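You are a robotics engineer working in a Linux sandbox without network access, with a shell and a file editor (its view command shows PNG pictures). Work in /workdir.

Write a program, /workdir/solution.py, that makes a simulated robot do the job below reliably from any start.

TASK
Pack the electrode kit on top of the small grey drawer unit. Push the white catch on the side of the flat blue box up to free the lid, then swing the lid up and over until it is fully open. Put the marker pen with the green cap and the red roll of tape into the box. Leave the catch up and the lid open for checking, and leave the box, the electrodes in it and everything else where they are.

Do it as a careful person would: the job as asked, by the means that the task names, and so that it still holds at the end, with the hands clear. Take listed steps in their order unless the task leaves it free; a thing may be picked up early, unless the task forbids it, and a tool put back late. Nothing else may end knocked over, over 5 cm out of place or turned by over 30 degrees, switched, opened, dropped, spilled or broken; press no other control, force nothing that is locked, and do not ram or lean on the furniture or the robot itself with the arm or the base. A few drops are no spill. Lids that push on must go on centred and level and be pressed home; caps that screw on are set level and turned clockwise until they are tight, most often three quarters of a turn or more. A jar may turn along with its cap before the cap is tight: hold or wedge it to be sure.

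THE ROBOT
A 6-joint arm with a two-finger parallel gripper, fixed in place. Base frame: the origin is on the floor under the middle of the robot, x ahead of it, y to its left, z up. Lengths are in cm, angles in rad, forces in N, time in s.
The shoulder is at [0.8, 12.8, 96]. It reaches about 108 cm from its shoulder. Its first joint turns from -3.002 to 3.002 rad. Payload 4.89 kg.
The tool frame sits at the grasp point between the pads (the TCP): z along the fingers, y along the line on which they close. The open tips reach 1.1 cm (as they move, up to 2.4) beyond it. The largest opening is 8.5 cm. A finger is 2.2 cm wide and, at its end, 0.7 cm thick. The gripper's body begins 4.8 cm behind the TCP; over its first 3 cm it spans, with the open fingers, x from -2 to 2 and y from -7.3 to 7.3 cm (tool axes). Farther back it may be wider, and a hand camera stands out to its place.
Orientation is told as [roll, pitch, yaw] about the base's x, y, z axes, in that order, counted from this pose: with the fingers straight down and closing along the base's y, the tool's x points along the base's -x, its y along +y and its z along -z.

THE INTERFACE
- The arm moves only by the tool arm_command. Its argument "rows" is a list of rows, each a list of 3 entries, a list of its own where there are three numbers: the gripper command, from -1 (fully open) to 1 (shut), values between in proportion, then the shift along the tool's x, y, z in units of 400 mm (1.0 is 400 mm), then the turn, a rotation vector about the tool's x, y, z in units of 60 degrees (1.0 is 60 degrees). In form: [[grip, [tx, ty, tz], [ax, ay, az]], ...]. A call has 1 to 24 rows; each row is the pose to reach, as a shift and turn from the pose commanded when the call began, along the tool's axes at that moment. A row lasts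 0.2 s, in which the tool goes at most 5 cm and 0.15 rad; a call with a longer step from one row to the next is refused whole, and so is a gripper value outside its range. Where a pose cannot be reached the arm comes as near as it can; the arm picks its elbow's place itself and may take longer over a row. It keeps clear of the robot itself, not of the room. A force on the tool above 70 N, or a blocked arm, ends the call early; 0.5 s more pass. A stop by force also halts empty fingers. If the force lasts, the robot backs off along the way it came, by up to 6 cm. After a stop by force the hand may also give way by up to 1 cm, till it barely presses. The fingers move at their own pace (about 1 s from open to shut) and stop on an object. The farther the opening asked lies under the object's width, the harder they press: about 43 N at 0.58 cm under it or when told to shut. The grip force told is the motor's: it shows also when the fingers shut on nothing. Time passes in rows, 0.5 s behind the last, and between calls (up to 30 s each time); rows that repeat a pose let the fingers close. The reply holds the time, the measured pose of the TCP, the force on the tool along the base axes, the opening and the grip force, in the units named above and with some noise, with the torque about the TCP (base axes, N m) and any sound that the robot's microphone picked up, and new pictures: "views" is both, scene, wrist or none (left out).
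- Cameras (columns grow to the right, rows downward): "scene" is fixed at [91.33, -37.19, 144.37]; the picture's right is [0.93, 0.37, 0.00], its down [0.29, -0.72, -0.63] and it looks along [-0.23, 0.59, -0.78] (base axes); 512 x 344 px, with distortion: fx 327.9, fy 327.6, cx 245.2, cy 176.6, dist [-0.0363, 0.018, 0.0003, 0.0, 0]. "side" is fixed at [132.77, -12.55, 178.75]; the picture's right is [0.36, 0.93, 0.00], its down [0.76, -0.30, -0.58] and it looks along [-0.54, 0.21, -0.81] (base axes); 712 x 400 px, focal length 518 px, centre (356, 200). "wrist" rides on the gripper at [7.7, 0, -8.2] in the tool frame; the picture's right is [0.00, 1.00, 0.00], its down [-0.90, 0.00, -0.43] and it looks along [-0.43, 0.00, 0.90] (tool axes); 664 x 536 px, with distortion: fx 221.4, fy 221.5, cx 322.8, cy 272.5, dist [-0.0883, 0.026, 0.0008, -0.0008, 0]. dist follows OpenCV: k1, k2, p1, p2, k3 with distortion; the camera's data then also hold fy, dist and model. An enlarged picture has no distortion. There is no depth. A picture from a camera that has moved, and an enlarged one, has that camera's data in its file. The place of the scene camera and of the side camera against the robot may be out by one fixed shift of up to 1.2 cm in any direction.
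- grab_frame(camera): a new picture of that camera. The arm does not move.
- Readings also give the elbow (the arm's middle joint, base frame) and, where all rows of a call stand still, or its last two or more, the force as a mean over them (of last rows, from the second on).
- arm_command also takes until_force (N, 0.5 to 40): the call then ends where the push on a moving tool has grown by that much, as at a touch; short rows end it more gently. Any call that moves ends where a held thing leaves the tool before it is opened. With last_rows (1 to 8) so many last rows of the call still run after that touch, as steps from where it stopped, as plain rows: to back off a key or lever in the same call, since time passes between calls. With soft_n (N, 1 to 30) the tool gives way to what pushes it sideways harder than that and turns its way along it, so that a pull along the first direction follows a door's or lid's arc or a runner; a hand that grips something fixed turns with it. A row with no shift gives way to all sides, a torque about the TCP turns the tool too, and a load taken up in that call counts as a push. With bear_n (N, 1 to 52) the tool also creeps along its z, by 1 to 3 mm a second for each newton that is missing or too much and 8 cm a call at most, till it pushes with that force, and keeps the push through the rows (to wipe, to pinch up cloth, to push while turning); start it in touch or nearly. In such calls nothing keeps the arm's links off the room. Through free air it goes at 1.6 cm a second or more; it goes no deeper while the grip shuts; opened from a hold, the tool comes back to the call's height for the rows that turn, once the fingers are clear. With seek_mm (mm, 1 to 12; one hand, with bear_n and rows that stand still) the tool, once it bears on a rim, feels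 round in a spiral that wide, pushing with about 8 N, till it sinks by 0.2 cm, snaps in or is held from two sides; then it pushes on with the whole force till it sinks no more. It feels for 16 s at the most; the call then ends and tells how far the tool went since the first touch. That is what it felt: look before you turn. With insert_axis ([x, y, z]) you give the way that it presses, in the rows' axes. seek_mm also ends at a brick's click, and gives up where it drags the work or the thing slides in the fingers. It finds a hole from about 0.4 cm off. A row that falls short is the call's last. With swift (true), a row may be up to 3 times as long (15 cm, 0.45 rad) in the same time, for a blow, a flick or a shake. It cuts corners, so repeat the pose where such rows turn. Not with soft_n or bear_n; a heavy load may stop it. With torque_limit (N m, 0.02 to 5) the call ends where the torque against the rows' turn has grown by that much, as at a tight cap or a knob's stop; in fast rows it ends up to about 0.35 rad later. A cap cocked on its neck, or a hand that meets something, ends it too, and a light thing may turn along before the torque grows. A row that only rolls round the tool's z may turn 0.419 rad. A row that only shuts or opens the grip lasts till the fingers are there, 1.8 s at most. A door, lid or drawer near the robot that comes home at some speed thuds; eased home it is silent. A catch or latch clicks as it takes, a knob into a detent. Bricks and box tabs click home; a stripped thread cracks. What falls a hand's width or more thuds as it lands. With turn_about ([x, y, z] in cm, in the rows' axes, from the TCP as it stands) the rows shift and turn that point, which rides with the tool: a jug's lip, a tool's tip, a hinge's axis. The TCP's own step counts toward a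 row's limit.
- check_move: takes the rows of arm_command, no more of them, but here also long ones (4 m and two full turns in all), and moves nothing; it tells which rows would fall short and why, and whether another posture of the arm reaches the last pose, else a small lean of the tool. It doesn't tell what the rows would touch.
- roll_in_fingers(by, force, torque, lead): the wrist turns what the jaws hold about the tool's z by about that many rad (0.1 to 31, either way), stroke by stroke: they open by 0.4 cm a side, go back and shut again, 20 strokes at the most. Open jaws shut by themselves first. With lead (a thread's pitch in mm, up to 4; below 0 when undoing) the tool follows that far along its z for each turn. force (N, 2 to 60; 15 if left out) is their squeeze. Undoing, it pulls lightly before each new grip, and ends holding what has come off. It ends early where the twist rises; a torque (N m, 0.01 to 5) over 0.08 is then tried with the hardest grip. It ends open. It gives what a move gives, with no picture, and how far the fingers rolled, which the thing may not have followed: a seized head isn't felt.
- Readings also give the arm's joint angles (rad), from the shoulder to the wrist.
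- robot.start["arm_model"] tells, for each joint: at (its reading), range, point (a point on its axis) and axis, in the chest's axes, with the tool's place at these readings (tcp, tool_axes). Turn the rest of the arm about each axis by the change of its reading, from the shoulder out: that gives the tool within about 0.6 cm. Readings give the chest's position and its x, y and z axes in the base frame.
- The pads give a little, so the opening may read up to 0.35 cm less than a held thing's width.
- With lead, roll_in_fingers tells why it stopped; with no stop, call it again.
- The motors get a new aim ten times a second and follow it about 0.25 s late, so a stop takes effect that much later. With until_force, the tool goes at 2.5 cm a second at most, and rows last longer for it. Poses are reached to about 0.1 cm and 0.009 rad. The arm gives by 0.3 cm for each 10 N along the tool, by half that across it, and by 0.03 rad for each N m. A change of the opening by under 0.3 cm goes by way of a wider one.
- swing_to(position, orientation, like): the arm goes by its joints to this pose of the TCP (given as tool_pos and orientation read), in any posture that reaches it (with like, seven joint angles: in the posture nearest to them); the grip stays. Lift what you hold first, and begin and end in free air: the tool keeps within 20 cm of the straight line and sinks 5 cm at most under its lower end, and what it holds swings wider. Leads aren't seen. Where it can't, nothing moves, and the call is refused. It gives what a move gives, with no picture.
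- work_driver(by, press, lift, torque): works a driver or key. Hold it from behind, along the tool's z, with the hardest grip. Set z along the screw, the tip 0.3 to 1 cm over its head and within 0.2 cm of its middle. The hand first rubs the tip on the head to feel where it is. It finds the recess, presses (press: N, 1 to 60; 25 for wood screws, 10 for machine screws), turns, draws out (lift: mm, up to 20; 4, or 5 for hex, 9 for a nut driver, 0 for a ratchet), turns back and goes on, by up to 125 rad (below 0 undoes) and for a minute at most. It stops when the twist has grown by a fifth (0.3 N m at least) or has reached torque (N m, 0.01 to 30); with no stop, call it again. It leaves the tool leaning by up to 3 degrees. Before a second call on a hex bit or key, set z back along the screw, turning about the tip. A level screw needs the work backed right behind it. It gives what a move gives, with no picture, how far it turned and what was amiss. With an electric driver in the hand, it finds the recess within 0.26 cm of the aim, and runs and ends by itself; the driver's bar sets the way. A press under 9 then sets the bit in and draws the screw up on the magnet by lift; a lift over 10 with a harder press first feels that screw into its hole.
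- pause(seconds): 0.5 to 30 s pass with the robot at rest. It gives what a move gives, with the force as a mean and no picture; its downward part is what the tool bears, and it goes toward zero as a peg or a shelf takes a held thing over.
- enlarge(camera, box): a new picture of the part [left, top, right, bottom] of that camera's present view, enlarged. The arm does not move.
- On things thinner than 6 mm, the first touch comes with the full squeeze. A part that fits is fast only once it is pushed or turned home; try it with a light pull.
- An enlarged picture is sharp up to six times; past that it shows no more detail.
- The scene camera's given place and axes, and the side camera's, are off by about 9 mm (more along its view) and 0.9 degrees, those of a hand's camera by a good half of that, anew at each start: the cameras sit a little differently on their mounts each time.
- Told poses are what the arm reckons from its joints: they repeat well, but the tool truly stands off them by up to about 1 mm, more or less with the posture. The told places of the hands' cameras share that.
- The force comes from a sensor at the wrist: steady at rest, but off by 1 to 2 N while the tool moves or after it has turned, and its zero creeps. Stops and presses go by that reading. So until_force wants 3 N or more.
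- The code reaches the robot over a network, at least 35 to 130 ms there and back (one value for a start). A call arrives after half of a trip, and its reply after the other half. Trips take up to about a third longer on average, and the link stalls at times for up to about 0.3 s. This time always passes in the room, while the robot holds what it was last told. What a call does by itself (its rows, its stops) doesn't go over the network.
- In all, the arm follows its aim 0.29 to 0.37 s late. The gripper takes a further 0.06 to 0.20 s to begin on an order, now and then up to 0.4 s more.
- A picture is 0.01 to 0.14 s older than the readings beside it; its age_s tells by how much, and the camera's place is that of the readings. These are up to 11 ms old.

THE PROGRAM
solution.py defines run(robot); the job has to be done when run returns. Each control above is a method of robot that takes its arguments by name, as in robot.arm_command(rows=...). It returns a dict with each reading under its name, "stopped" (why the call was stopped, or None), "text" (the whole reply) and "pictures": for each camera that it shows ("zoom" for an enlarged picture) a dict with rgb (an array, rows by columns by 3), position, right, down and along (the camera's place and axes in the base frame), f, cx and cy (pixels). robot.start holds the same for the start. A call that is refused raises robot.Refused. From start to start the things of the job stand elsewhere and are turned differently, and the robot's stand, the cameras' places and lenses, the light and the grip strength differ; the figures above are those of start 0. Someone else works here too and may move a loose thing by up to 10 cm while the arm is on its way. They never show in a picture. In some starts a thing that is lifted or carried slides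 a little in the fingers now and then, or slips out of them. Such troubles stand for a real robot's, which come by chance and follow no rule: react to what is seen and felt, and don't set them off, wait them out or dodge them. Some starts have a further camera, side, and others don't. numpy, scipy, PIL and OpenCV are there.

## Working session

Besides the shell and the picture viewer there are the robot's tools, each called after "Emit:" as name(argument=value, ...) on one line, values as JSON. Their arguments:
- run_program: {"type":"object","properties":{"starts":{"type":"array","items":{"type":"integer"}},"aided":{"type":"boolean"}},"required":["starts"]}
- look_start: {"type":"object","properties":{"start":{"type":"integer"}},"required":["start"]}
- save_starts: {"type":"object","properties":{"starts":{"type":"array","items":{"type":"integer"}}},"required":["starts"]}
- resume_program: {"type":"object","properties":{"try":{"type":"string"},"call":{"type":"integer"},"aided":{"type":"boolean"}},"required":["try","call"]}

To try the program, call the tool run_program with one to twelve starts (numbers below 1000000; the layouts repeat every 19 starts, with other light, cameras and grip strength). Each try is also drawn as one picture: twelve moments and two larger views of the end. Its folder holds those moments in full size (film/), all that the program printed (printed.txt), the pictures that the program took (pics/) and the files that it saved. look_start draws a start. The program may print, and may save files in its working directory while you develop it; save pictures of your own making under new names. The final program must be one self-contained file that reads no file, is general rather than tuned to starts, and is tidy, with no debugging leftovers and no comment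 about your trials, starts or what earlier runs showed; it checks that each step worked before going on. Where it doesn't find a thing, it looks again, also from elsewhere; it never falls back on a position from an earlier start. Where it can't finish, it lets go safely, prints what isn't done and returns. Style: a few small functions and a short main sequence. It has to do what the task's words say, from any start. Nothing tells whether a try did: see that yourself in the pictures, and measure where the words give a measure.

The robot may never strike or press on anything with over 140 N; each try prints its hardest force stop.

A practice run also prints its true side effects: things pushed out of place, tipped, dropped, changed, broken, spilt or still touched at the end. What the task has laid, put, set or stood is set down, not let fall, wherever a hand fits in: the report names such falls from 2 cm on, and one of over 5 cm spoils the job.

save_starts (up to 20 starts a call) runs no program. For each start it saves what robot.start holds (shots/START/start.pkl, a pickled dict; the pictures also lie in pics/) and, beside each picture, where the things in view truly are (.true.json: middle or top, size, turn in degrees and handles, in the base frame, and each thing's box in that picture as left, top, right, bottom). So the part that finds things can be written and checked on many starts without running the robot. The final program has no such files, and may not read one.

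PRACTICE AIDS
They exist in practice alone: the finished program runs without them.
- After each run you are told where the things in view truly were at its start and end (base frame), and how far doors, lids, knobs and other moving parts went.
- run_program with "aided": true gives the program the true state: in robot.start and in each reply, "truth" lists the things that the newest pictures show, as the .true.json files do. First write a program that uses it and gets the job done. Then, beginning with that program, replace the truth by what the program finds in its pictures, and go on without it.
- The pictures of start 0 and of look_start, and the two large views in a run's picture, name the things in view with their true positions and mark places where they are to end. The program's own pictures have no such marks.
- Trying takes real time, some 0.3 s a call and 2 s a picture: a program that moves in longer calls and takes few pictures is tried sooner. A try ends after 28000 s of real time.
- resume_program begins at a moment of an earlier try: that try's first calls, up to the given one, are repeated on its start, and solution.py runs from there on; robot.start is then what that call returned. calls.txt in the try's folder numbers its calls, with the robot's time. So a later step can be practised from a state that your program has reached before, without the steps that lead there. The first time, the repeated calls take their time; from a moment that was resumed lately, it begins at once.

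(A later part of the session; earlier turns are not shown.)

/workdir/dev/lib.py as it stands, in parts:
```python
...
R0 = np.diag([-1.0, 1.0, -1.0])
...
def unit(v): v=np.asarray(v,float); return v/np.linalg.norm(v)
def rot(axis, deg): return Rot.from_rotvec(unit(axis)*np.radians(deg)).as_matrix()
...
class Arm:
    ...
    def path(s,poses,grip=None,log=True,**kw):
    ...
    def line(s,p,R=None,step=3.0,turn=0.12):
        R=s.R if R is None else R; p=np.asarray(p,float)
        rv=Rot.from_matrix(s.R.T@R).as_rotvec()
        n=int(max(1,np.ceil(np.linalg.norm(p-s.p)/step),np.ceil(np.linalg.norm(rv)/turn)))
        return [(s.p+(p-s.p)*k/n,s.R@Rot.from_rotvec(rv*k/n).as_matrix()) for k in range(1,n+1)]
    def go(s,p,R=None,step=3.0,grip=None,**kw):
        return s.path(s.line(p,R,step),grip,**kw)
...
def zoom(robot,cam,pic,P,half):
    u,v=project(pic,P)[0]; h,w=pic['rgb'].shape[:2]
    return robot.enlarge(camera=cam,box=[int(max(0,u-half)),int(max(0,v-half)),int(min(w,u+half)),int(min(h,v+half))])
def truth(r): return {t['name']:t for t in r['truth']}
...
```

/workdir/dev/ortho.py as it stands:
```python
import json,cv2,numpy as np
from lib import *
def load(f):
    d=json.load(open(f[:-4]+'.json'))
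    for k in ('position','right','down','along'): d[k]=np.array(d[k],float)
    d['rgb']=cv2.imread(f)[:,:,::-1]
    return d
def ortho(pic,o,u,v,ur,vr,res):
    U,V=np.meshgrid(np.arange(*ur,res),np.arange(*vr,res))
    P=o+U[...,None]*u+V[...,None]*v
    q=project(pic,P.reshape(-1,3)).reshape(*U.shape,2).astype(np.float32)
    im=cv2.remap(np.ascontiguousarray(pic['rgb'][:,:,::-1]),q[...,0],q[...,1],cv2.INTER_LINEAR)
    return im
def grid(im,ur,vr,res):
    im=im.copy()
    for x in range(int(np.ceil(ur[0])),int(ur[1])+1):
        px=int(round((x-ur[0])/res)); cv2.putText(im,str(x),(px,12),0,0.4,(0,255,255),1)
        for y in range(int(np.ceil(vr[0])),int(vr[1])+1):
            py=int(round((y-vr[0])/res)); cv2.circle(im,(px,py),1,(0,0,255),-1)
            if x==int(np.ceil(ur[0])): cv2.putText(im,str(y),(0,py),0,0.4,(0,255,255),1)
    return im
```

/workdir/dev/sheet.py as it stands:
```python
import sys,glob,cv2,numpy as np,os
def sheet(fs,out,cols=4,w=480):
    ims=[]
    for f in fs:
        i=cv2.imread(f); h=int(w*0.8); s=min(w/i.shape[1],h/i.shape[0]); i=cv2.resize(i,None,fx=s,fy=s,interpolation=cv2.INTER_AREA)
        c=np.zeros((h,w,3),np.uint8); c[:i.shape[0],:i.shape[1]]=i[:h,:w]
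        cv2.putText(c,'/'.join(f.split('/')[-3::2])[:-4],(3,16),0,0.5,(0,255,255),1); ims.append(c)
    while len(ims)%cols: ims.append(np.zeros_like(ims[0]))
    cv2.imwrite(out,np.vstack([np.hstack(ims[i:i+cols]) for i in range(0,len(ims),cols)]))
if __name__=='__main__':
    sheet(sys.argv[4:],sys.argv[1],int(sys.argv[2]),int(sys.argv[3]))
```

View /workdir/v/a.png

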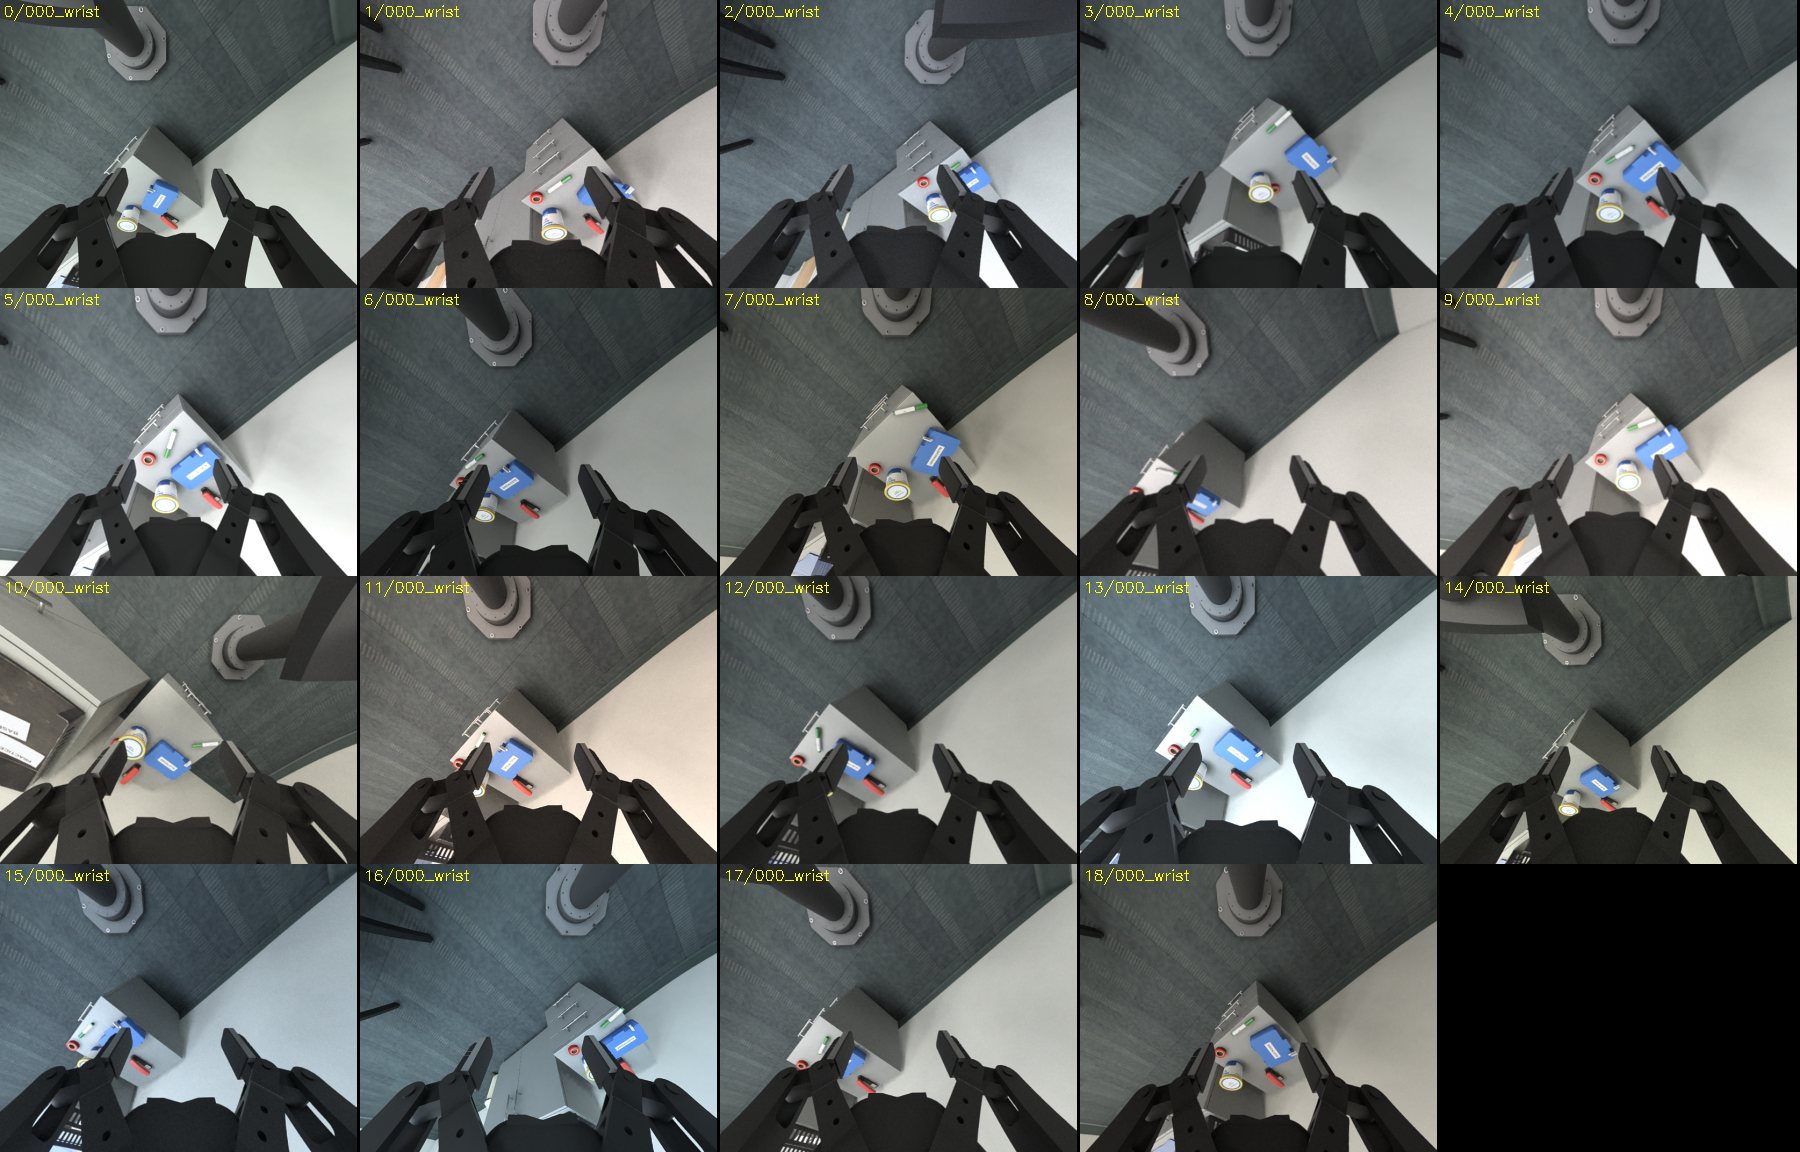

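Emit:
save_starts(starts=[119,220,321,422,523,624,725,826,927,1028,1129,1230,1331,1432,1533,1634,1735,1836,1937])

```text
shots/119: start.pkl, pics/000_scene.true.json, pics/000_wrist.true.json, pics/000_side.true.json
shots/220: start.pkl, pics/000_scene.true.json, pics/000_wrist.true.json, pics/000_side.true.json
shots/321: start.pkl, pics/000_scene.true.json, pics/000_wrist.true.json, pics/000_side.true.json
shots/422: start.pkl, pics/000_scene.true.json, pics/000_wrist.true.json, pics/000_side.true.json
shots/523: start.pkl, pics/000_scene.true.json, pics/000_wrist.true.json, pics/000_side.true.json
shots/624: start.pkl, pics/000_scene.true.json, pics/000_wrist.true.json, pics/000_side.true.json
shots/725: start.pkl, pics/000_scene.true.json, pics/000_wrist.true.json, pics/000_side.true.json
shots/826: start.pkl, pics/000_scene.true.json, pics/000_wrist.true.json, pics/000_side.true.json
shots/927: start.pkl, pics/000_scene.true.json, pics/000_wrist.true.json, pics/000_side.true.json
shots/1028: start.pkl, pics/000_scene.true.json, pics/000_wrist.true.json, pics/000_side.true.json
shots/1129: start.pkl, pics/000_scene.true.json, pics/000_wrist.true.json, pics/000_side.true.json
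shots/1230: start.pkl, pics/000_scene.true.json, pics/000_wrist.true.json, pics/000_side.true.json
shots/1331: start.pkl, pics/000_scene.true.json, pics/000_wrist.true.json, pics/000_side.true.json
shots/1432: start.pkl, pics/000_scene.true.json, pics/000_wrist.true.json, pics/000_side.true.json
shots/1533: start.pkl, pics/000_scene.true.json, pics/000_wrist.true.json, pics/000_side.true.json
shots/1634: start.pkl, pics/000_scene.true.json, pics/000_wrist.true.json, pics/000_side.true.json
shots/1735: start.pkl, pics/000_scene.true.json, pics/000_wrist.true.json, pics/000_side.true.json
shots/1836: start.pkl, pics/000_scene.true.json, pics/000_wrist.true.json, pics/000_side.true.json
shots/1937: start.pkl, pics/000_scene.true.json, pics/000_wrist.true.json, pics/000_side.true.json
```

```bash
cd /workdir; cat > dev/e4.py <<'EOF'
def ori(yaw,lean): return Rot.from_euler('xyz',[0,-lean,yaw]).as_matrix()@R0
def run(robot):
    a=Arm(robot); T=truth(robot.start); out=[]
    w=robot.start['pictures']['wrist']
    c=np.array(T['electrode box lid']['centre']); c[2]=64.9
    b=np.arctan2(c[1],c[0])
    def cam():
        M=a.mR@Rs.T; d=dict(w); d['position']=a.mp+M@(w['position']-ps)
        for k in ('right','down','along'): d[k]=M@w[k]
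        return d
    ps,Rs=a.mp.copy(),a.mR.copy()
    def view(tag,P,yaw,lean,dist,side,half):
        R=ori(yaw,lean); p=P-R@np.array([side[0],side[1],dist])
        a.p,a.R=a.mp.copy(),a.mR.copy()
        a.path(a.line(p,R,4)+[(p,R)],log=False)
        if half:
            k=cam(); r=zoom(robot,'wrist',k,P,half*221/np.linalg.norm(P-k['position'])); pic=r['pictures']['zoom']
        else:
            r=robot.grab_frame(camera='wrist'); pic=r['pictures']['wrist']
        out.append((tag,pic,a.mp,a.mR,r.get('truth')))
    view('over',c-[4,4,0],b,0,34,(0,0),0)
    view('cal',c,b,0,22,(4,0),13)
    view('cal',c,b+1.4,0,13,(2,-4),9)
    view('cal',c,b,0.55,15,(1,0),9)
    view('cal',c,b-1.4,0,13,(2,4),9)
    a.go(a.p+[0,0,8],log=False)
    m=T['marker pen']; y=(np.radians(m['yaw'])-b+np.pi/2)%np.pi-np.pi/2+b
    view('marker',np.array(m['centre']),y,0,22,(0,0),0)
    view('markerz',np.array(m['centre']),y,0,22,(7,0),9)
    view('tapez',np.array(T['insulating tape']['centre']),b,0.2,22,(5,0),7)
    pickle.dump(out,open('data.pkl','wb'))
EOF
cat dev/lib.py dev/e4.py > solution.py
```

```text
(no output)
```

Emit:
run_program(starts=[1,2,3,7,8,10,13,15], aided=true)

```text
start 1: the program ran to its end; ended at 23 s after 17 calls; force stops 0; side effects: none; picture: runs/006_start1/film.png
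truly, at the start (base frame, cm): electrode box catch middle [76.9, 19.0, 65.6], turned to -0.0 degrees (shut 0.0, open 90.0); electrode box lid middle [81.6, 10.3, 64.6], turned to -0.0 degrees (shut 0.0, open 105.0); marker pen middle [77.2, -10.7, 60.9], turned 135.0 degrees; electrode box middle [80.9, 10.5, 62.5], turned 69.0 degrees; insulating tape middle [85.3, -20.6, 60.9], turned 30.0 degrees
truly, at the end (base frame, cm): electrode box catch middle [76.9, 19.0, 65.6], turned to -0.0 degrees (shut 0.0, open 90.0); electrode box lid middle [81.6, 10.3, 64.6], turned to -0.0 degrees (shut 0.0, open 105.0); marker pen middle [77.2, -10.7, 60.9], turned 135.0 degrees; electrode box middle [80.9, 10.5, 62.5], turned 69.0 degrees; insulating tape middle [85.3, -20.6, 60.9], turned 30.0 degrees; lid middle [98.1, -12.5, 70.6], turned -45.0 degrees; washing soda tub middle [98.1, -12.5, 65.4], turned -45.0 degrees; top drawer unit drawer middle [88.6, 0.9, 50.3], slid to 0.0 (shut 0.0, open 45.5); stapler arm middle [105.0, 11.4, 64.1], turned to -0.0 degrees (shut 0.0, open 9.0); stapler middle [105.1, 11.5, 61.6], turned -135.0 degrees; letter tray middle [128.7, -18.4, 83.3], turned -45.0 degrees
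truly, parts that move: electrode box catch turns from 0 (shut) to 90 (open) degrees: -0 at the start, -0 to -0 on the way, -0 at the end; electrode box lid turns from 0 (shut) to 105 (open) degrees: -0 at the start, -0 to -0 on the way, -0 at the end; stapler arm turns from 0 (shut) to 9 (open) degrees: -0 at the start, -0 to -0 on the way, -0 at the end; top drawer unit drawer slides from 0 (shut) to 455 (open) mm: 0 at the start, 0 to 0 on the way, 0 at the end; middle drawer unit drawer slides from 0 (shut) to 455 (open) mm: 0 at the start, 0 to 0 on the way, 0 at the end

start 2: the program ran to its end; ended at 23 s after 17 calls; force stops 0; side effects: none; picture: runs/006_start2/film.png
truly, at the start (base frame, cm): electrode box catch middle [61.3, 6.5, 65.6], turned to -0.0 degrees (shut 0.0, open 90.0); electrode box lid middle [71.2, 7.1, 64.6], turned to -0.0 degrees (shut 0.0, open 105.0); marker pen middle [65.1, -2.7, 60.9], turned 136.0 degrees; electrode box middle [70.7, 6.6, 62.5], turned 135.0 degrees; insulating tape middle [72.0, -15.0, 60.9], turned -133.0 degrees
truly, at the end (base frame, cm): electrode box catch middle [61.3, 6.5, 65.6], turned to -0.0 degrees (shut 0.0, open 90.0); electrode box lid middle [71.2, 7.1, 64.6], turned to -0.0 degrees (shut 0.0, open 105.0); marker pen middle [65.1, -2.7, 60.9], turned 136.0 degrees; electrode box middle [70.7, 6.6, 62.5], turned 135.0 degrees; insulating tape middle [72.0, -15.0, 60.9], turned -133.0 degrees; lid middle [85.4, -6.9, 70.6], turned -45.0 degrees; washing soda tub middle [85.4, -6.9, 65.4], turned -45.0 degrees; top drawer unit drawer middle [81.5, 0.9, 50.3], slid to 0.0 (shut 0.0, open 45.5); stapler arm middle [92.4, 17.0, 64.1], turned to -0.0 degrees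 (shut 0.0, open 9.0); stapler middle [92.5, 17.1, 61.6], turned -135.0 degrees
truly, parts that move: electrode box catch turns from 0 (shut) to 90 (open) degrees: -0 at the start, -0 to -0 on the way, -0 at the end; electrode box lid turns from 0 (shut) to 105 (open) degrees: -0 at the start, -0 to -0 on the way, -0 at the end; stapler arm turns from 0 (shut) to 9 (open) degrees: -0 at the start, -0 to -0 on the way, -0 at the end; top drawer unit drawer slides from 0 (shut) to 455 (open) mm: 0 at the start, 0 to 0 on the way, 0 at the end

start 3: the program ran to its end; ended at 23 s after 17 calls; force stops 0; side effects: none; picture: runs/006_start3/film.png
truly, at the start (base frame, cm): electrode box catch middle [75.2, 33.0, 65.6], turned to -0.0 degrees (shut 0.0, open 90.0); electrode box lid middle [76.2, 23.2, 64.6], turned to -0.0 degrees (shut 0.0, open 105.0); marker pen middle [59.0, 7.1, 60.9], turned -45.0 degrees; electrode box middle [75.7, 23.7, 62.5], turned 47.0 degrees; insulating tape middle [97.4, 8.6, 60.9], turned 153.0 degrees
truly, at the end (base frame, cm): electrode box catch middle [75.2, 33.0, 65.6], turned to -0.0 degrees (shut 0.0, open 90.0); electrode box lid middle [76.2, 23.2, 64.6], turned to -0.0 degrees (shut 0.0, open 105.0); marker pen middle [59.0, 7.1, 60.9], turned -45.0 degrees; electrode box middle [75.7, 23.7, 62.5], turned 47.0 degrees; insulating tape middle [97.4, 8.6, 60.9], turned 153.0 degrees; lid middle [90.4, -0.1, 70.6], turned -45.0 degrees; washing soda tub middle [90.4, -0.1, 65.4], turned -45.0 degrees; stapler arm middle [97.4, 23.9, 64.1], turned to -0.0 degrees (shut 0.0, open 9.0); stapler middle [97.5, 24.0, 61.6], turned -135.0 degrees; filed card middle [126.9, -1.8, 80.5], turned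 -49.0 degrees; letter tray middle [121.6, -11.3, 83.3], turned -45.0 degrees; filed card middle [125.5, -12.4, 80.5], turned -38.0 degrees; top drawer unit drawer middle [81.5, 8.0, 50.3], slid to 0.0 (shut 0.0, open 45.5)
truly, parts that move: electrode box catch turns from 0 (shut) to 90 (open) degrees: -0 at the start, -0 to -0 on the way, -0 at the end; electrode box lid turns from 0 (shut) to 105 (open) degrees: -0 at the start, -0 to -0 on the way, -0 at the end; stapler arm turns from 0 (shut) to 9 (open) degrees: -0 at the start, -0 to -0 on the way, -0 at the end; top drawer unit drawer slides from 0 (shut) to 455 (open) mm: 0 at the start, 0 to 0 on the way, 0 at the end

start 7: the program ran to its end; ended at 23 s after 17 calls; force stops 0; side effects: none; picture: runs/006_start7/film.png
truly, at the start (base frame, cm): electrode box catch middle [73.1, 11.0, 65.6], turned to -0.0 degrees (shut 0.0, open 90.0); electrode box lid middle [81.8, 15.8, 64.6], turned to -0.0 degrees (shut 0.0, open 105.0); marker pen middle [62.5, 4.1, 60.9], turned 104.0 degrees; electrode box middle [81.5, 15.2, 62.5], turned 160.0 degrees; insulating tape middle [92.3, -11.5, 60.9], turned 2.0 degrees
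truly, at the end (base frame, cm): electrode box catch middle [73.1, 11.0, 65.6], turned to -0.0 degrees (shut 0.0, open 90.0); electrode box lid middle [81.8, 15.8, 64.6], turned to -0.0 degrees (shut 0.0, open 105.0); marker pen middle [62.5, 4.1, 60.9], turned 104.0 degrees; electrode box middle [81.5, 15.2, 62.5], turned 160.0 degrees; insulating tape middle [92.3, -11.5, 60.9], turned 2.0 degrees; lid middle [97.0, -0.6, 70.6], turned -45.0 degrees; washing soda tub middle [97.0, -0.6, 65.4], turned -45.0 degrees; letter tray middle [125.2, -14.9, 83.3], turned -45.0 degrees; filed card middle [129.0, -15.9, 80.5], turned -38.0 degrees; top drawer unit drawer middle [85.0, 4.4, 50.3], slid to 0.0 (shut 0.0, open 45.5); filed card middle [130.5, -5.3, 80.5], turned -49.0 degrees; stapler arm middle [104.0, 23.4, 64.1], turned to -0.0 degrees (shut 0.0, open 9.0); stapler middle [104.1, 23.5, 61.6], turned -135.0 degrees
truly, parts that move: electrode box catch turns from 0 (shut) to 90 (open) degrees: -0 at the start, -0 to -0 on the way, -0 at the end; electrode box lid turns from 0 (shut) to 105 (open) degrees: -0 at the start, -0 to -0 on the way, -0 at the end; stapler arm turns from 0 (shut) to 9 (open) degrees: -0 at the start, -0 to -0 on the way, -0 at the end; top drawer unit drawer slides from 0 (shut) to 455 (open) mm: 0 at the start, 0 to 0 on the way, 0 at the end; middle drawer unit drawer slides from 0 (shut) to 455 (open) mm: 0 at the start, 0 to 0 on the way, 0 at the end

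start 8: the program ran to its end; ended at 27 s after 17 calls; force stops 0; side effects: none; picture: runs/006_start8/film.png
truly, at the start (base frame, cm): electrode box catch middle [84.8, 34.9, 65.6], turned to -0.0 degrees (shut 0.0, open 90.0); electrode box lid middle [85.8, 25.0, 64.6], turned to -0.0 degrees (shut 0.0, open 105.0); marker pen middle [68.1, 12.9, 60.9], turned 73.0 degrees; electrode box middle [85.3, 25.5, 62.5], turned 47.0 degrees; insulating tape middle [83.1, -11.7, 60.9], turned -37.0 degrees
truly, at the end (base frame, cm): electrode box catch middle [84.8, 34.9, 65.6], turned to -0.0 degrees (shut 0.0, open 90.0); electrode box lid middle [85.8, 25.0, 64.6], turned to -0.0 degrees (shut 0.0, open 105.0); marker pen middle [68.1, 12.9, 60.9], turned 73.0 degrees; electrode box middle [85.3, 25.5, 62.5], turned 47.0 degrees; insulating tape middle [83.1, -11.7, 60.9], turned -37.0 degrees; lid middle [93.3, -4.3, 70.6], turned -45.0 degrees; washing soda tub middle [93.3, -4.3, 65.4], turned -45.0 degrees; top drawer unit drawer middle [88.6, 8.0, 50.3], slid to 0.0 (shut 0.0, open 45.5); stapler arm middle [100.2, 19.6, 64.1], turned to -0.0 degrees (shut 0.0, open 9.0); stapler middle [100.3, 19.7, 61.6], turned -135.0 degrees
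truly, parts that move: electrode box catch turns from 0 (shut) to 90 (open) degrees: -0 at the start, -0 to -0 on the way, -0 at the end; electrode box lid turns from 0 (shut) to 105 (open) degrees: -0 at the start, -0 to -0 on the way, -0 at the end; stapler arm turns from 0 (shut) to 9 (open) degrees: -0 at the start, -0 to -0 on the way, -0 at the end; top drawer unit drawer slides from 0 (shut) to 455 (open) mm: 0 at the start, 0 to 0 on the way, 0 at the end

start 10: the program ran to its end; ended at 24 s after 17 calls; force stops 0; side effects: none; picture: runs/006_start10/film.png
truly, at the start (base frame, cm): electrode box catch middle [56.5, -45.9, 65.6], turned to -0.0 degrees (shut 0.0, open 90.0); electrode box lid middle [57.2, -55.8, 64.6], turned to -0.0 degrees (shut 0.0, open 105.0); marker pen middle [48.4, -37.1, 60.9], turned -84.0 degrees; electrode box middle [56.7, -55.3, 62.5], turned 45.0 degrees; insulating tape middle [48.3, -80.5, 60.9], turned 152.0 degrees; lid middle [43.1, -70.0, 70.6], turned -135.0 degrees
truly, at the end (base frame, cm): electrode box catch middle [56.5, -45.9, 65.6], turned to -0.0 degrees (shut 0.0, open 90.0); electrode box lid middle [57.2, -55.8, 64.6], turned to -0.0 degrees (shut 0.0, open 105.0); marker pen middle [48.4, -37.1, 60.9], turned -84.0 degrees; electrode box middle [56.7, -55.3, 62.5], turned 45.0 degrees; insulating tape middle [48.3, -80.5, 60.9], turned 152.0 degrees; lid middle [43.1, -70.0, 70.6], turned -135.0 degrees; washing soda tub middle [43.1, -70.0, 65.4], turned -135.0 degrees; filed card middle [37.1, -102.2, 80.5], turned -139.0 degrees; letter tray middle [27.6, -96.9, 83.3], turned -135.0 degrees; stapler arm middle [67.1, -77.0, 64.1], turned to -0.0 degrees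 (shut 0.0, open 9.0); stapler middle [67.2, -77.1, 61.6], turned 135.0 degrees; filed card middle [26.5, -100.8, 80.5], turned -128.0 degrees; top drawer unit drawer middle [46.9, -56.8, 50.3], slid to 0.0 (shut 0.0, open 45.5)
truly, parts that move: electrode box catch turns from 0 (shut) to 90 (open) degrees: -0 at the start, -0 to -0 on the way, -0 at the end; electrode box lid turns from 0 (shut) to 105 (open) degrees: -0 at the start, -0 to -0 on the way, -0 at the end; stapler arm turns from 0 (shut) to 9 (open) degrees: -0 at the start, -0 to -0 on the way, -0 at the end; top drawer unit drawer slides from 0 (shut) to 455 (open) mm: 0 at the start, 0 to 0 on the way, 0 at the end; middle drawer unit drawer slides from 0 (shut) to 455 (open) mm: 0 at the start, 0 to 0 on the way, 0 at the end

start 13: the program ran to its end; ended at 22 s after 17 calls; force stops 0; side effects: none; picture: runs/006_start13/film.png
truly, at the start (base frame, cm): electrode box catch middle [81.9, 24.2, 65.6], turned to -0.0 degrees (shut 0.0, open 90.0); electrode box lid middle [82.7, 14.3, 64.6], turned to -0.0 degrees (shut 0.0, open 105.0); marker pen middle [76.6, -9.3, 60.9], turned 136.0 degrees; electrode box middle [82.2, 14.8, 62.5], turned 46.0 degrees; insulating tape middle [83.9, -19.4, 60.9], turned 71.0 degrees
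truly, at the end (base frame, cm): electrode box catch middle [81.9, 24.2, 65.6], turned to -0.0 degrees (shut 0.0, open 90.0); electrode box lid middle [82.7, 14.3, 64.6], turned to -0.0 degrees (shut 0.0, open 105.0); marker pen middle [76.6, -9.3, 60.9], turned 136.0 degrees; electrode box middle [82.2, 14.8, 62.5], turned 46.0 degrees; insulating tape middle [83.9, -19.4, 60.9], turned 71.0 degrees; lid middle [95.5, -9.2, 70.6], turned -45.0 degrees; washing soda tub middle [95.5, -9.2, 65.4], turned -45.0 degrees; top drawer unit drawer middle [85.0, -2.6, 50.3], slid to 0.0 (shut 0.0, open 45.5); letter tray middle [125.2, -21.9, 83.3], turned -45.0 degrees; stapler arm middle [102.4, 14.7, 64.1], turned to -0.0 degrees (shut 0.0, open 9.0); stapler middle [102.5, 14.8, 61.6], turned -135.0 degrees; filed card middle [129.0, -23.0, 80.5], turned -38.0 degrees
truly, parts that move: electrode box catch turns from 0 (shut) to 90 (open) degrees: -0 at the start, -0 to -0 on the way, -0 at the end; electrode box lid turns from 0 (shut) to 105 (open) degrees: -0 at the start, -0 to -0 on the way, -0 at the end; stapler arm turns from 0 (shut) to 9 (open) degrees: -0 at the start, -0 to -0 on the way, -0 at the end; top drawer unit drawer slides from 0 (shut) to 455 (open) mm: 0 at the start, 0 to 0 on the way, 0 at the end

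start 15: the program ran to its end; ended at 24 s after 17 calls; force stops 0; side effects: none; picture: runs/006_start15/film.png
truly, at the start (base frame, cm): electrode box catch middle [67.7, 19.6, 65.6], turned to -0.0 degrees (shut 0.0, open 90.0); electrode box lid middle [77.6, 19.0, 64.6], turned to -0.0 degrees (shut 0.0, open 105.0); marker pen middle [74.6, -0.8, 60.9], turned -50.0 degrees; electrode box middle [77.1, 18.5, 62.5], turned 127.0 degrees; insulating tape middle [85.1, -12.0, 60.9], turned -12.0 degrees
truly, at the end (base frame, cm): electrode box catch middle [67.7, 19.6, 65.6], turned to -0.0 degrees (shut 0.0, open 90.0); electrode box lid middle [77.6, 19.0, 64.6], turned to -0.0 degrees (shut 0.0, open 105.0); marker pen middle [74.6, -0.8, 60.9], turned -50.0 degrees; electrode box middle [77.1, 18.5, 62.5], turned 127.0 degrees; insulating tape middle [85.1, -12.0, 60.9], turned -12.0 degrees; lid middle [90.4, 2.2, 70.6], turned -45.0 degrees; washing soda tub middle [90.4, 2.2, 65.4], turned -45.0 degrees; top drawer unit drawer middle [85.0, 11.5, 50.3], slid to 0.0 (shut 0.0, open 45.5); letter tray middle [125.2, -7.8, 83.3], turned -45.0 degrees; filed card middle [129.0, -8.8, 80.5], turned -38.0 degrees; stapler arm middle [97.4, 26.1, 64.1], turned to -0.0 degrees (shut 0.0, open 9.0); stapler middle [97.5, 26.2, 61.6], turned -135.0 degrees
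truly, parts that move: electrode box catch turns from 0 (shut) to 90 (open) degrees: -0 at the start, -0 to -0 on the way, -0 at the end; electrode box lid turns from 0 (shut) to 105 (open) degrees: -0 at the start, -0 to -0 on the way, -0 at the end; stapler arm turns from 0 (shut) to 9 (open) degrees: -0 at the start, -0 to -0 on the way, -0 at the end; top drawer unit drawer slides from 0 (shut) to 455 (open) mm: 0 at the start, 0 to 0 on the way, 0 at the end; middle drawer unit drawer slides from 0 (shut) to 455 (open) mm: 0 at the start, 0 to 0 on the way, 0 at the end
```

```bash
cd /workdir; python3 dev/sheet.py v/a.png 8 250 $(for s in 1 3 8 10 13 15; do ls runs/006_start$s/pics/*.png | grep -v 000_; done); cat runs/006_start*/printed.txt | head -20
```

```text
(no output)
```

View /workdir/v/a.png

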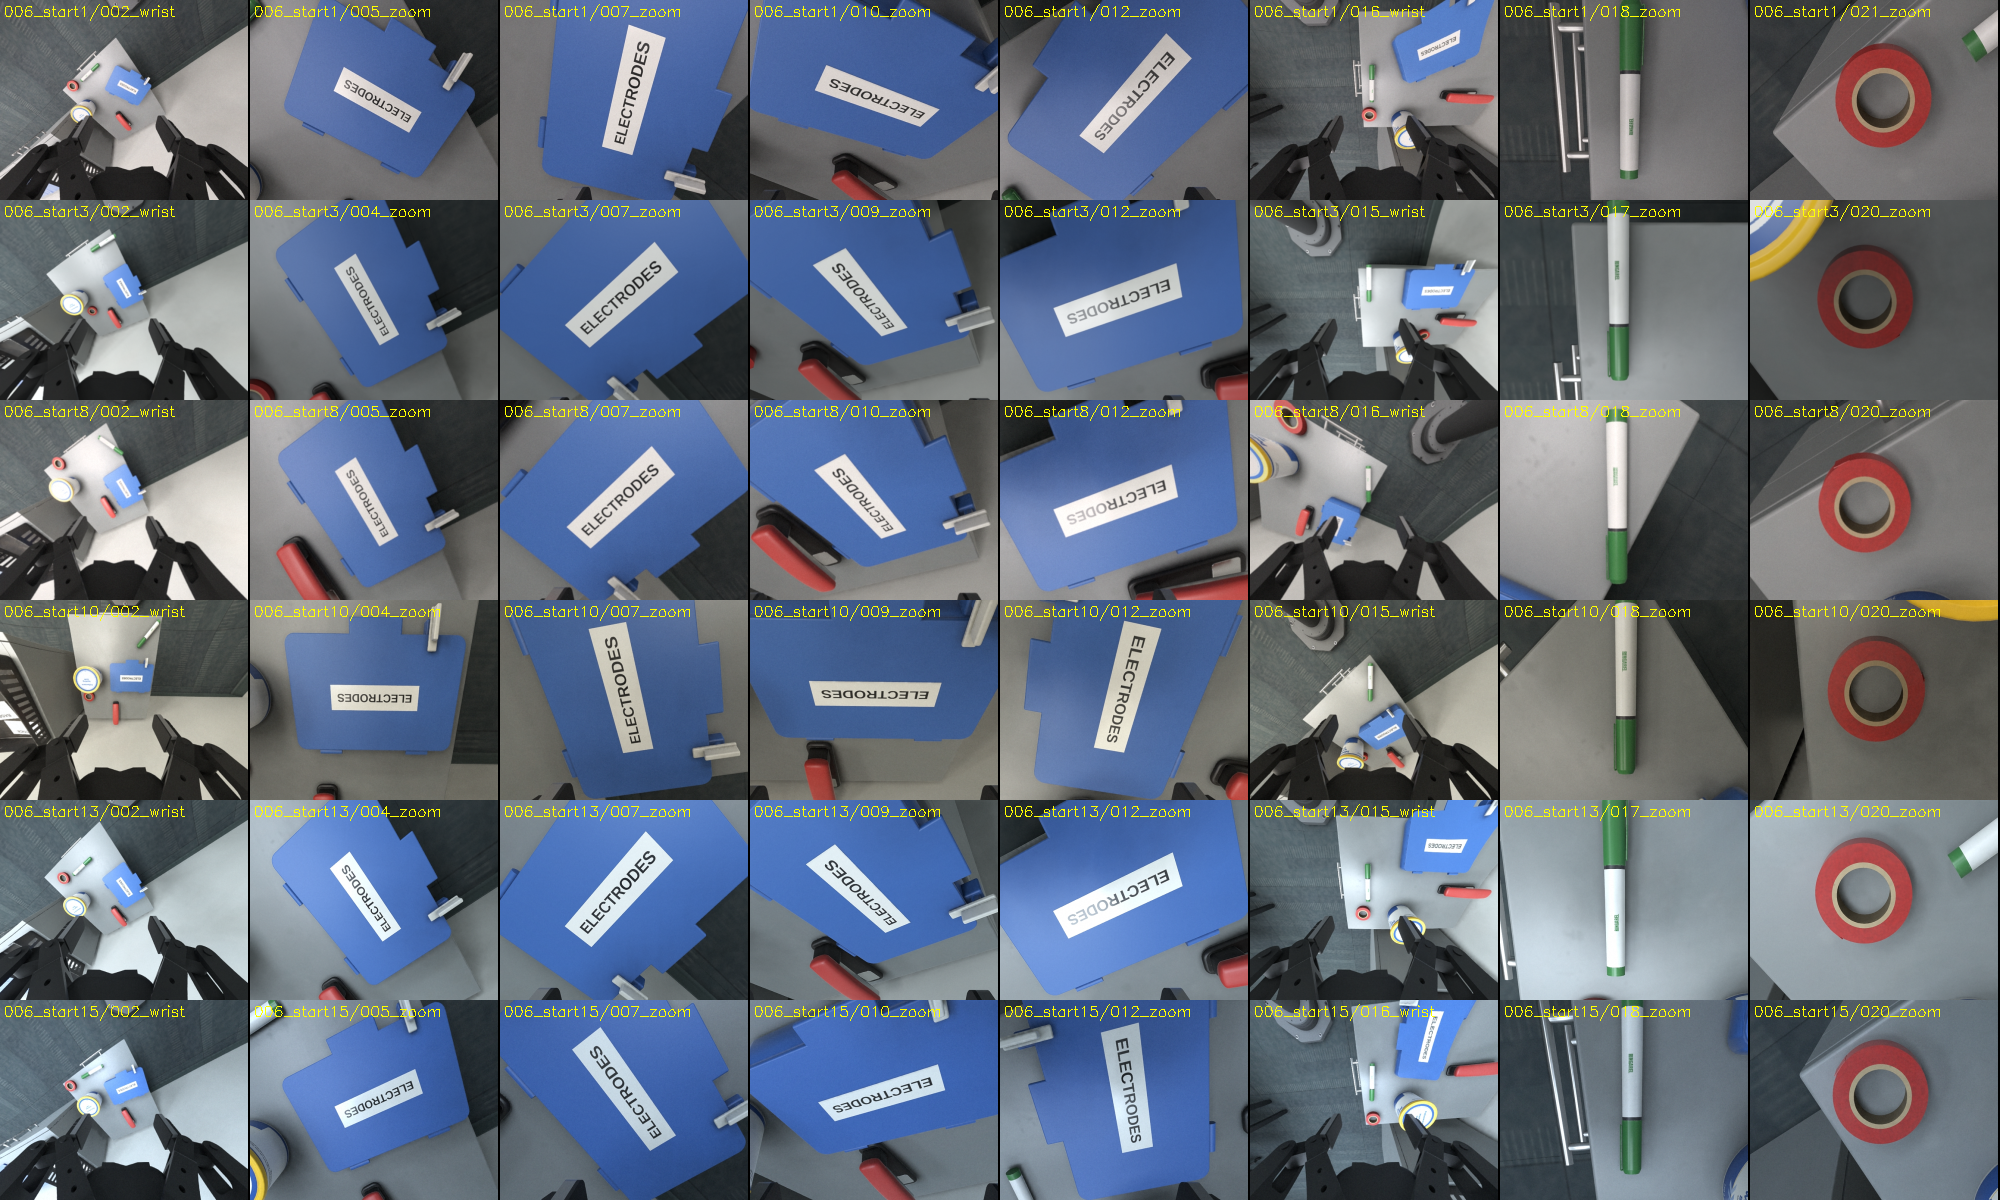

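```bash
cd /workdir/dev; cat > cal_test.py <<'EOF'
from ortho import *
import glob
from scipy.optimize import least_squares
def chroma(pic,gain):
    im=cv2.GaussianBlur(pic['rgb'].astype(np.float32),(0,0),0.8)*gain
    return im
def corners(pic,gain):
    r,g,b=np.moveaxis(chroma(pic,gain),2,0)
    blue=((b-r)/(b+r+20)>0.13).astype(np.uint8)
    n,lab,st,ce=cv2.connectedComponentsWithStats(1-blue,connectivity=4)
    best=None
    cs,h=cv2.findContours(blue,cv2.RETR_CCOMP,cv2.CHAIN_APPROX_NONE)
    holes=[c for c,k in zip(cs,h[0]) if k[3]>=0]
    c=max(holes,key=cv2.contourArea)
    q=cv2.approxPolyDP(cv2.convexHull(c),0.02*cv2.arcLength(c,True),True)[:,0].astype(float)
    return q,c[:,0].astype(float)
def axes(p): return np.array([p['right'],p['down'],p['along']])
for f in sorted(glob.glob('../runs/006_start*/data.pkl')):
    D=pickle.load(open(f,'rb'))
    w=load(f.replace('data.pkl','pics/000_wrist.png'))['rgb'].reshape(-1,3).astype(float)
    v=w.max(1); s=w[(v>70)&(v<240)]; gain=np.float32(1/np.median(s/s.mean(1,keepdims=True),0))
    V=[d for d in D if d[0]=='cal']; T={t['name']:t for t in D[0][4]}
    C=[corners(d[1],gain) for d in V]
    c=np.array(T['electrode box lid']['centre']); yaw=np.radians(T['electrode box']['yaw'])
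    def res(x,prior=True):
        out=[]
        for d,(q,e) in zip(V,C):
            p,R=d[1],d[3]
            pos=p['position']+R@x[:3]; A=axes(p)@Rot.from_rotvec(R@x[3:6]).as_matrix().T
            rays=np.c_[(e[:,0]-p['cx'])/p['f'],(e[:,1]-p['cy'])/p['f'],np.ones(len(e))]@A
            P=pos+rays*((x[8]-pos[2])/rays[:,2])[:,None]
            L=(P-x[6:9])@rot(Z,np.degrees(x[9]))
            dist=np.max(np.abs(L[:,:2])-[5.5+x[10],1.5+x[10]],1)
            out.append(dist/np.sqrt(len(e))/0.02)
        return np.concatenate(out+[x[:3]/1.0,x[3:6]/0.02])
    s=least_squares(res,np.r_[np.zeros(6),c[:2],64.9,yaw,0],x_scale=[1,1,1,.03,.03,.03,1,1,1,.1,.1])
    x=s.x
    print(f.split('/')[2],[len(q) for q,e in C],'t',x[:3].round(2),'r',np.degrees(x[3:6]).round(2),'err',(x[6:8]-c[:2]).round(2),'z',x[8].round(2),'yaw',np.degrees(x[9]-yaw).round(2),'grow',x[10].round(3),'rms',(np.sqrt(2*s.cost/4)*0.02).round(3),gain.round(2))
    pickle.dump((x,gain),open(f.replace('data','cal'),'wb'))
EOF
python3 cal_test.py
```

```text
006_start1 [4, 4, 4, 4] t [-0.64 -0.51  0.46] r [ 0.2  -0.04  0.01] err [ 0.17 -0.08] z 65.0 yaw 0.25 grow 0.047 rms 0.017 [1.03 1.   0.98]
006_start10 [4, 4, 4, 4] t [-0.99  0.02  0.6 ] r [-0.08  0.05  0.02] err [0.1  0.03] z 64.84 yaw -0.06 grow 0.042 rms 0.019 [0.98 0.98 1.04]
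006_start13 [4, 4, 4, 4] t [-0.76  0.48  0.73] r [-0.39 -0.01 -0.34] err [ 0.12 -0.14] z 64.85 yaw -0.09 grow 0.04 rms 0.019 [1.12 0.98 0.93]
006_start15 [4, 4, 4, 4] t [-0.84 -0.29  0.26] r [0.14 0.08 0.06] err [0.19 0.15] z 64.87 yaw -0.02 grow 0.046 rms 0.017 [1.13 0.98 0.91]
006_start2 [4, 4, 4, 4] t [-0.35 -0.23 -0.4 ] r [ 0.01  0.19 -0.02] err [0.1  0.08] z 64.83 yaw -0.06 grow 0.049 rms 0.016 [1.1  0.99 0.93]
006_start3 [4, 4, 4, 4] t [-0.32  0.28  0.52] r [-0.47 -0.03 -0.08] err [ 0.1 -0.1] z 64.86 yaw -0.01 grow 0.052 rms 0.017 [1.06 0.98 0.96]
006_start7 [4, 4, 4, 4] t [ 0.27 -0.42 -0.34] r [-0.16 -0.35  0.37] err [-0.03  0.07] z 64.84 yaw -0.7 grow 0.036 rms 0.018 [1.   0.97 1.03]
006_start8 [4, 4, 4, 4] t [-0.1   0.53 -0.26] r [-0.29 -0.03 -0.09] err [ 0.21 -0.01] z 64.95 yaw -0.07 grow 0.045 rms 0.016 [1.   0.99 1.01]
```

```bash
cd /workdir/dev; python3 - <<'EOF'
from ortho import *
def fix(d,x):
    p=dict(d[1]); R=d[3]; M=Rot.from_rotvec(R@x[3:6]).as_matrix()
    p['position']=p['position']+R@x[:3]
    for k in ('right','down','along'): p[k]=M@p[k]
    return p
rows=[]
for s in (8,10):
    D=pickle.load(open(f'../runs/006_start{s}/data.pkl','rb')); x,gain=pickle.load(open(f'../runs/006_start{s}/cal.pkl','rb'))
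    T={t['name']:t for d in D for t in d[4]}
    if s==8: print({k:v for k,v in T.items() if 'stapler' in k or k in('lid','washing soda tub')})
    ims=[]
    for tag,name,z,res,h in (('markerz','marker pen',60.9,0.03,7.5),('tapez','insulating tape',61.9,0.016,4),('over','lid',71.1,0.032,8),('over','stapler',64.8,0.04,10)):
        d=[d for d in D if d[0]==tag][0]; t=T[name]; y=np.radians(t['yaw']); u=np.array([np.cos(y),np.sin(y),0]); v=np.cross(u,Z)
        ims.append(grid(ortho(fix(d,x),np.r_[t['centre'][:2],z],u,v,(-h,h),(-h,h),res),(-h,h),(-h,h),res)[:500,:500])
    rows.append(np.hstack(ims))
cv2.imwrite('../v/a.png',np.vstack(rows))
EOF
```

```text
{'stapler arm': {'name': 'stapler arm', 'centre': [100.2, 19.6, 64.1], 'handles': [[103.2, 22.6, 65.6]], 'moves': 'turns', 'axis': [-0.71, 0.71, 0.0], 'pivot': [96.2, 15.6, 62.4], 'now': -0.0, 'shut_open': [0.0, 9.0]}, 'lid': {'name': 'lid', 'centre': [93.3, -4.3, 70.6], 'size': [11.8, 11.8, 1.0], 'yaw': -45.0, 'tilt': 0, 'foot_top_z': [70.1, 71.1]}, 'stapler': {'name': 'stapler', 'centre': [100.3, 19.7, 61.6], 'size': [15.0, 3.8, 3.2], 'yaw': -135.0, 'tilt': 0, 'foot_top_z': [60.0, 63.2]}, 'washing soda tub': {'name': 'washing soda tub', 'centre': [93.3, -4.3, 65.4], 'size': [11.0, 11.0, 10.7], 'yaw': -45.0, 'tilt': 0, 'foot_top_z': [60.0, 70.7]}}
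```

View /workdir/v/a.png

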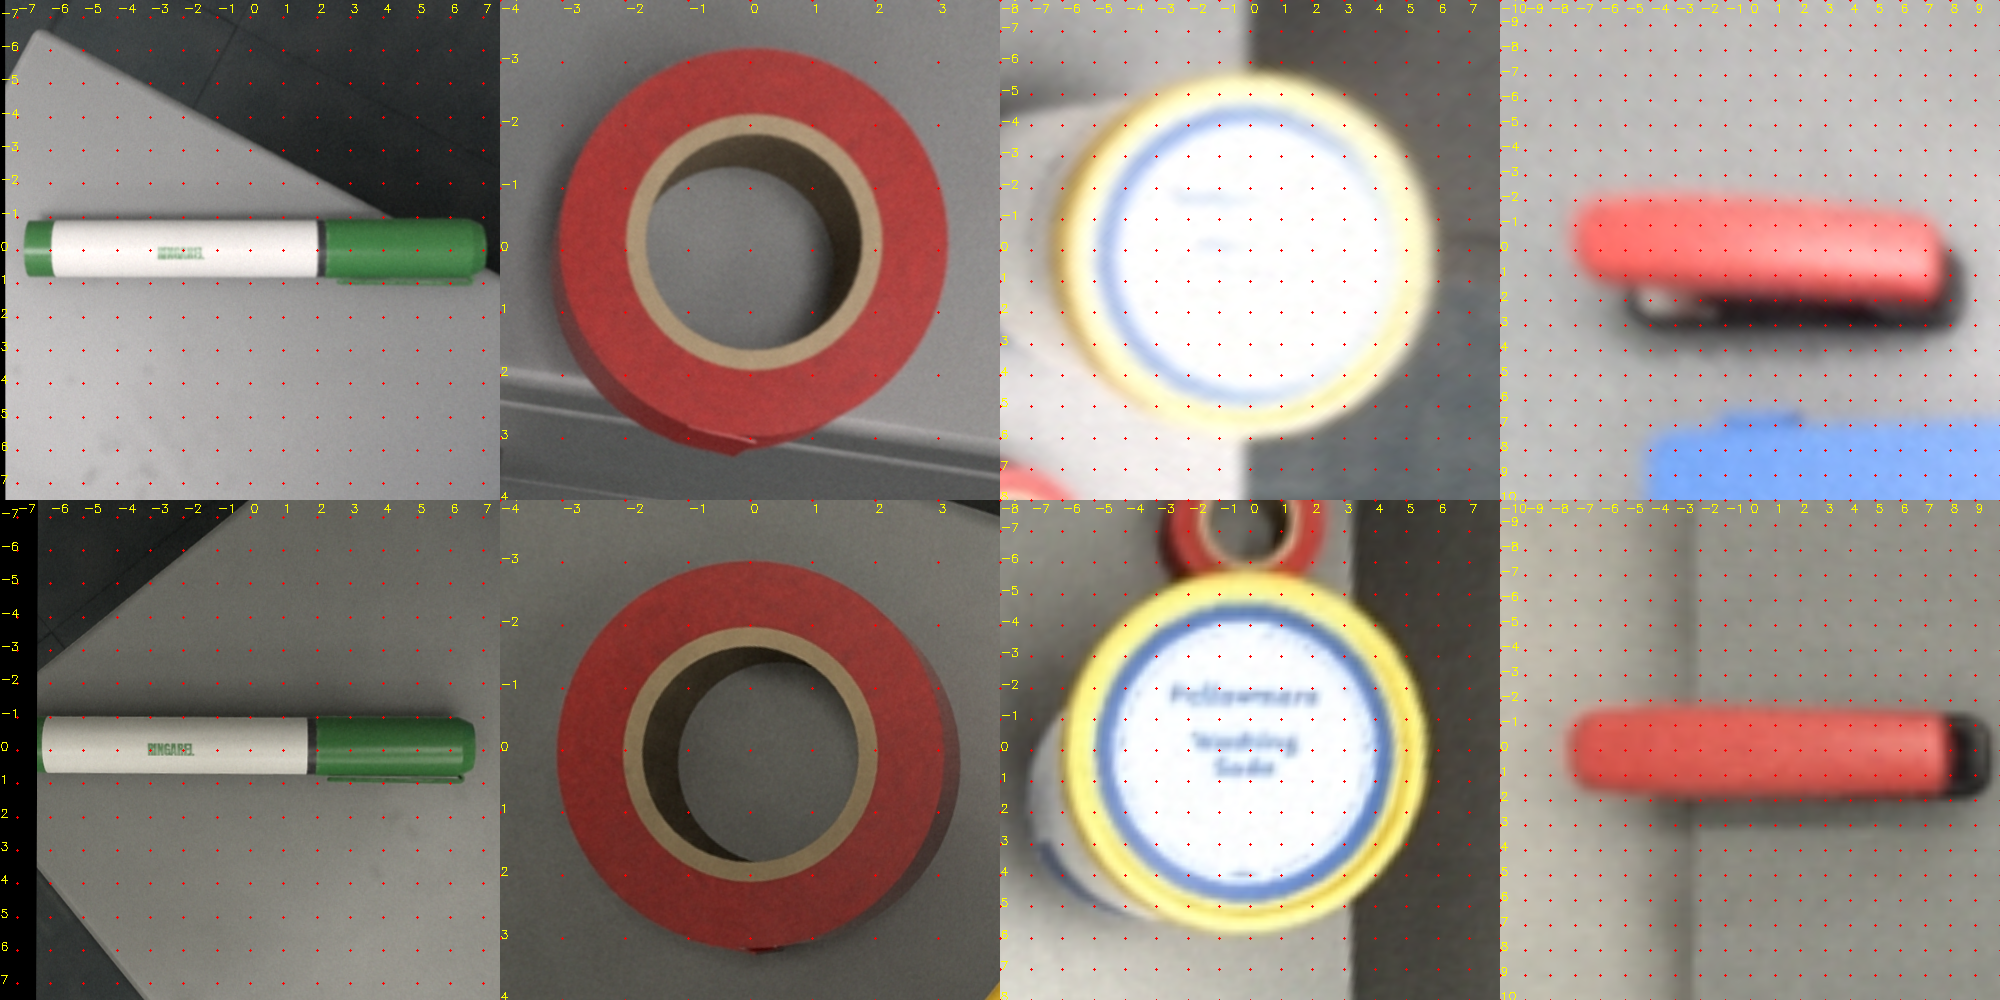

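```bash
cd /workdir/dev; python3 - <<'EOF'
from ortho import *
D=pickle.load(open('../runs/006_start10/data.pkl','rb'))
for d in D:
    for t in d[4]:
        if 'tray' in t['name'] or 'drawer' in t['name'] or 'cab' in t['name']: print(t)
    break
o=np.array([46.9,-56.8,0]); u=unit([1,-1,0]); v=unit([-1,-1,0])
pics=[load('../shots/10/pics/000_scene.png'),load('../shots/10/pics/000_side.png'),load('../runs/006_start10/pics/002_wrist.png')]
rows=[]
for z in (60,80):
    ims=[]
    for p in pics:
        ur=(-35,45); vr=(-25,55); res=0.13
        im=ortho(p,o+[0,0,z],u,v,ur,vr,res)
        for x in range(-35,45,5):
            cv2.putText(im,str(x),(int((x-ur[0])/res),12),0,0.4,(0,255,255),1)
            for y in range(-25,55,5):
                cv2.circle(im,(int((x-ur[0])/res),int((y-vr[0])/res)),2,(0,0,255),-1)
                if x==-35: cv2.putText(im,str(y),(0,int((y-vr[0])/res)),0,0.4,(0,255,255),1)
        ims.append(im)
    rows.append(np.hstack(ims))
cv2.imwrite('../v/a.png',np.vstack(rows))
EOF
```

```text
(no output)
```

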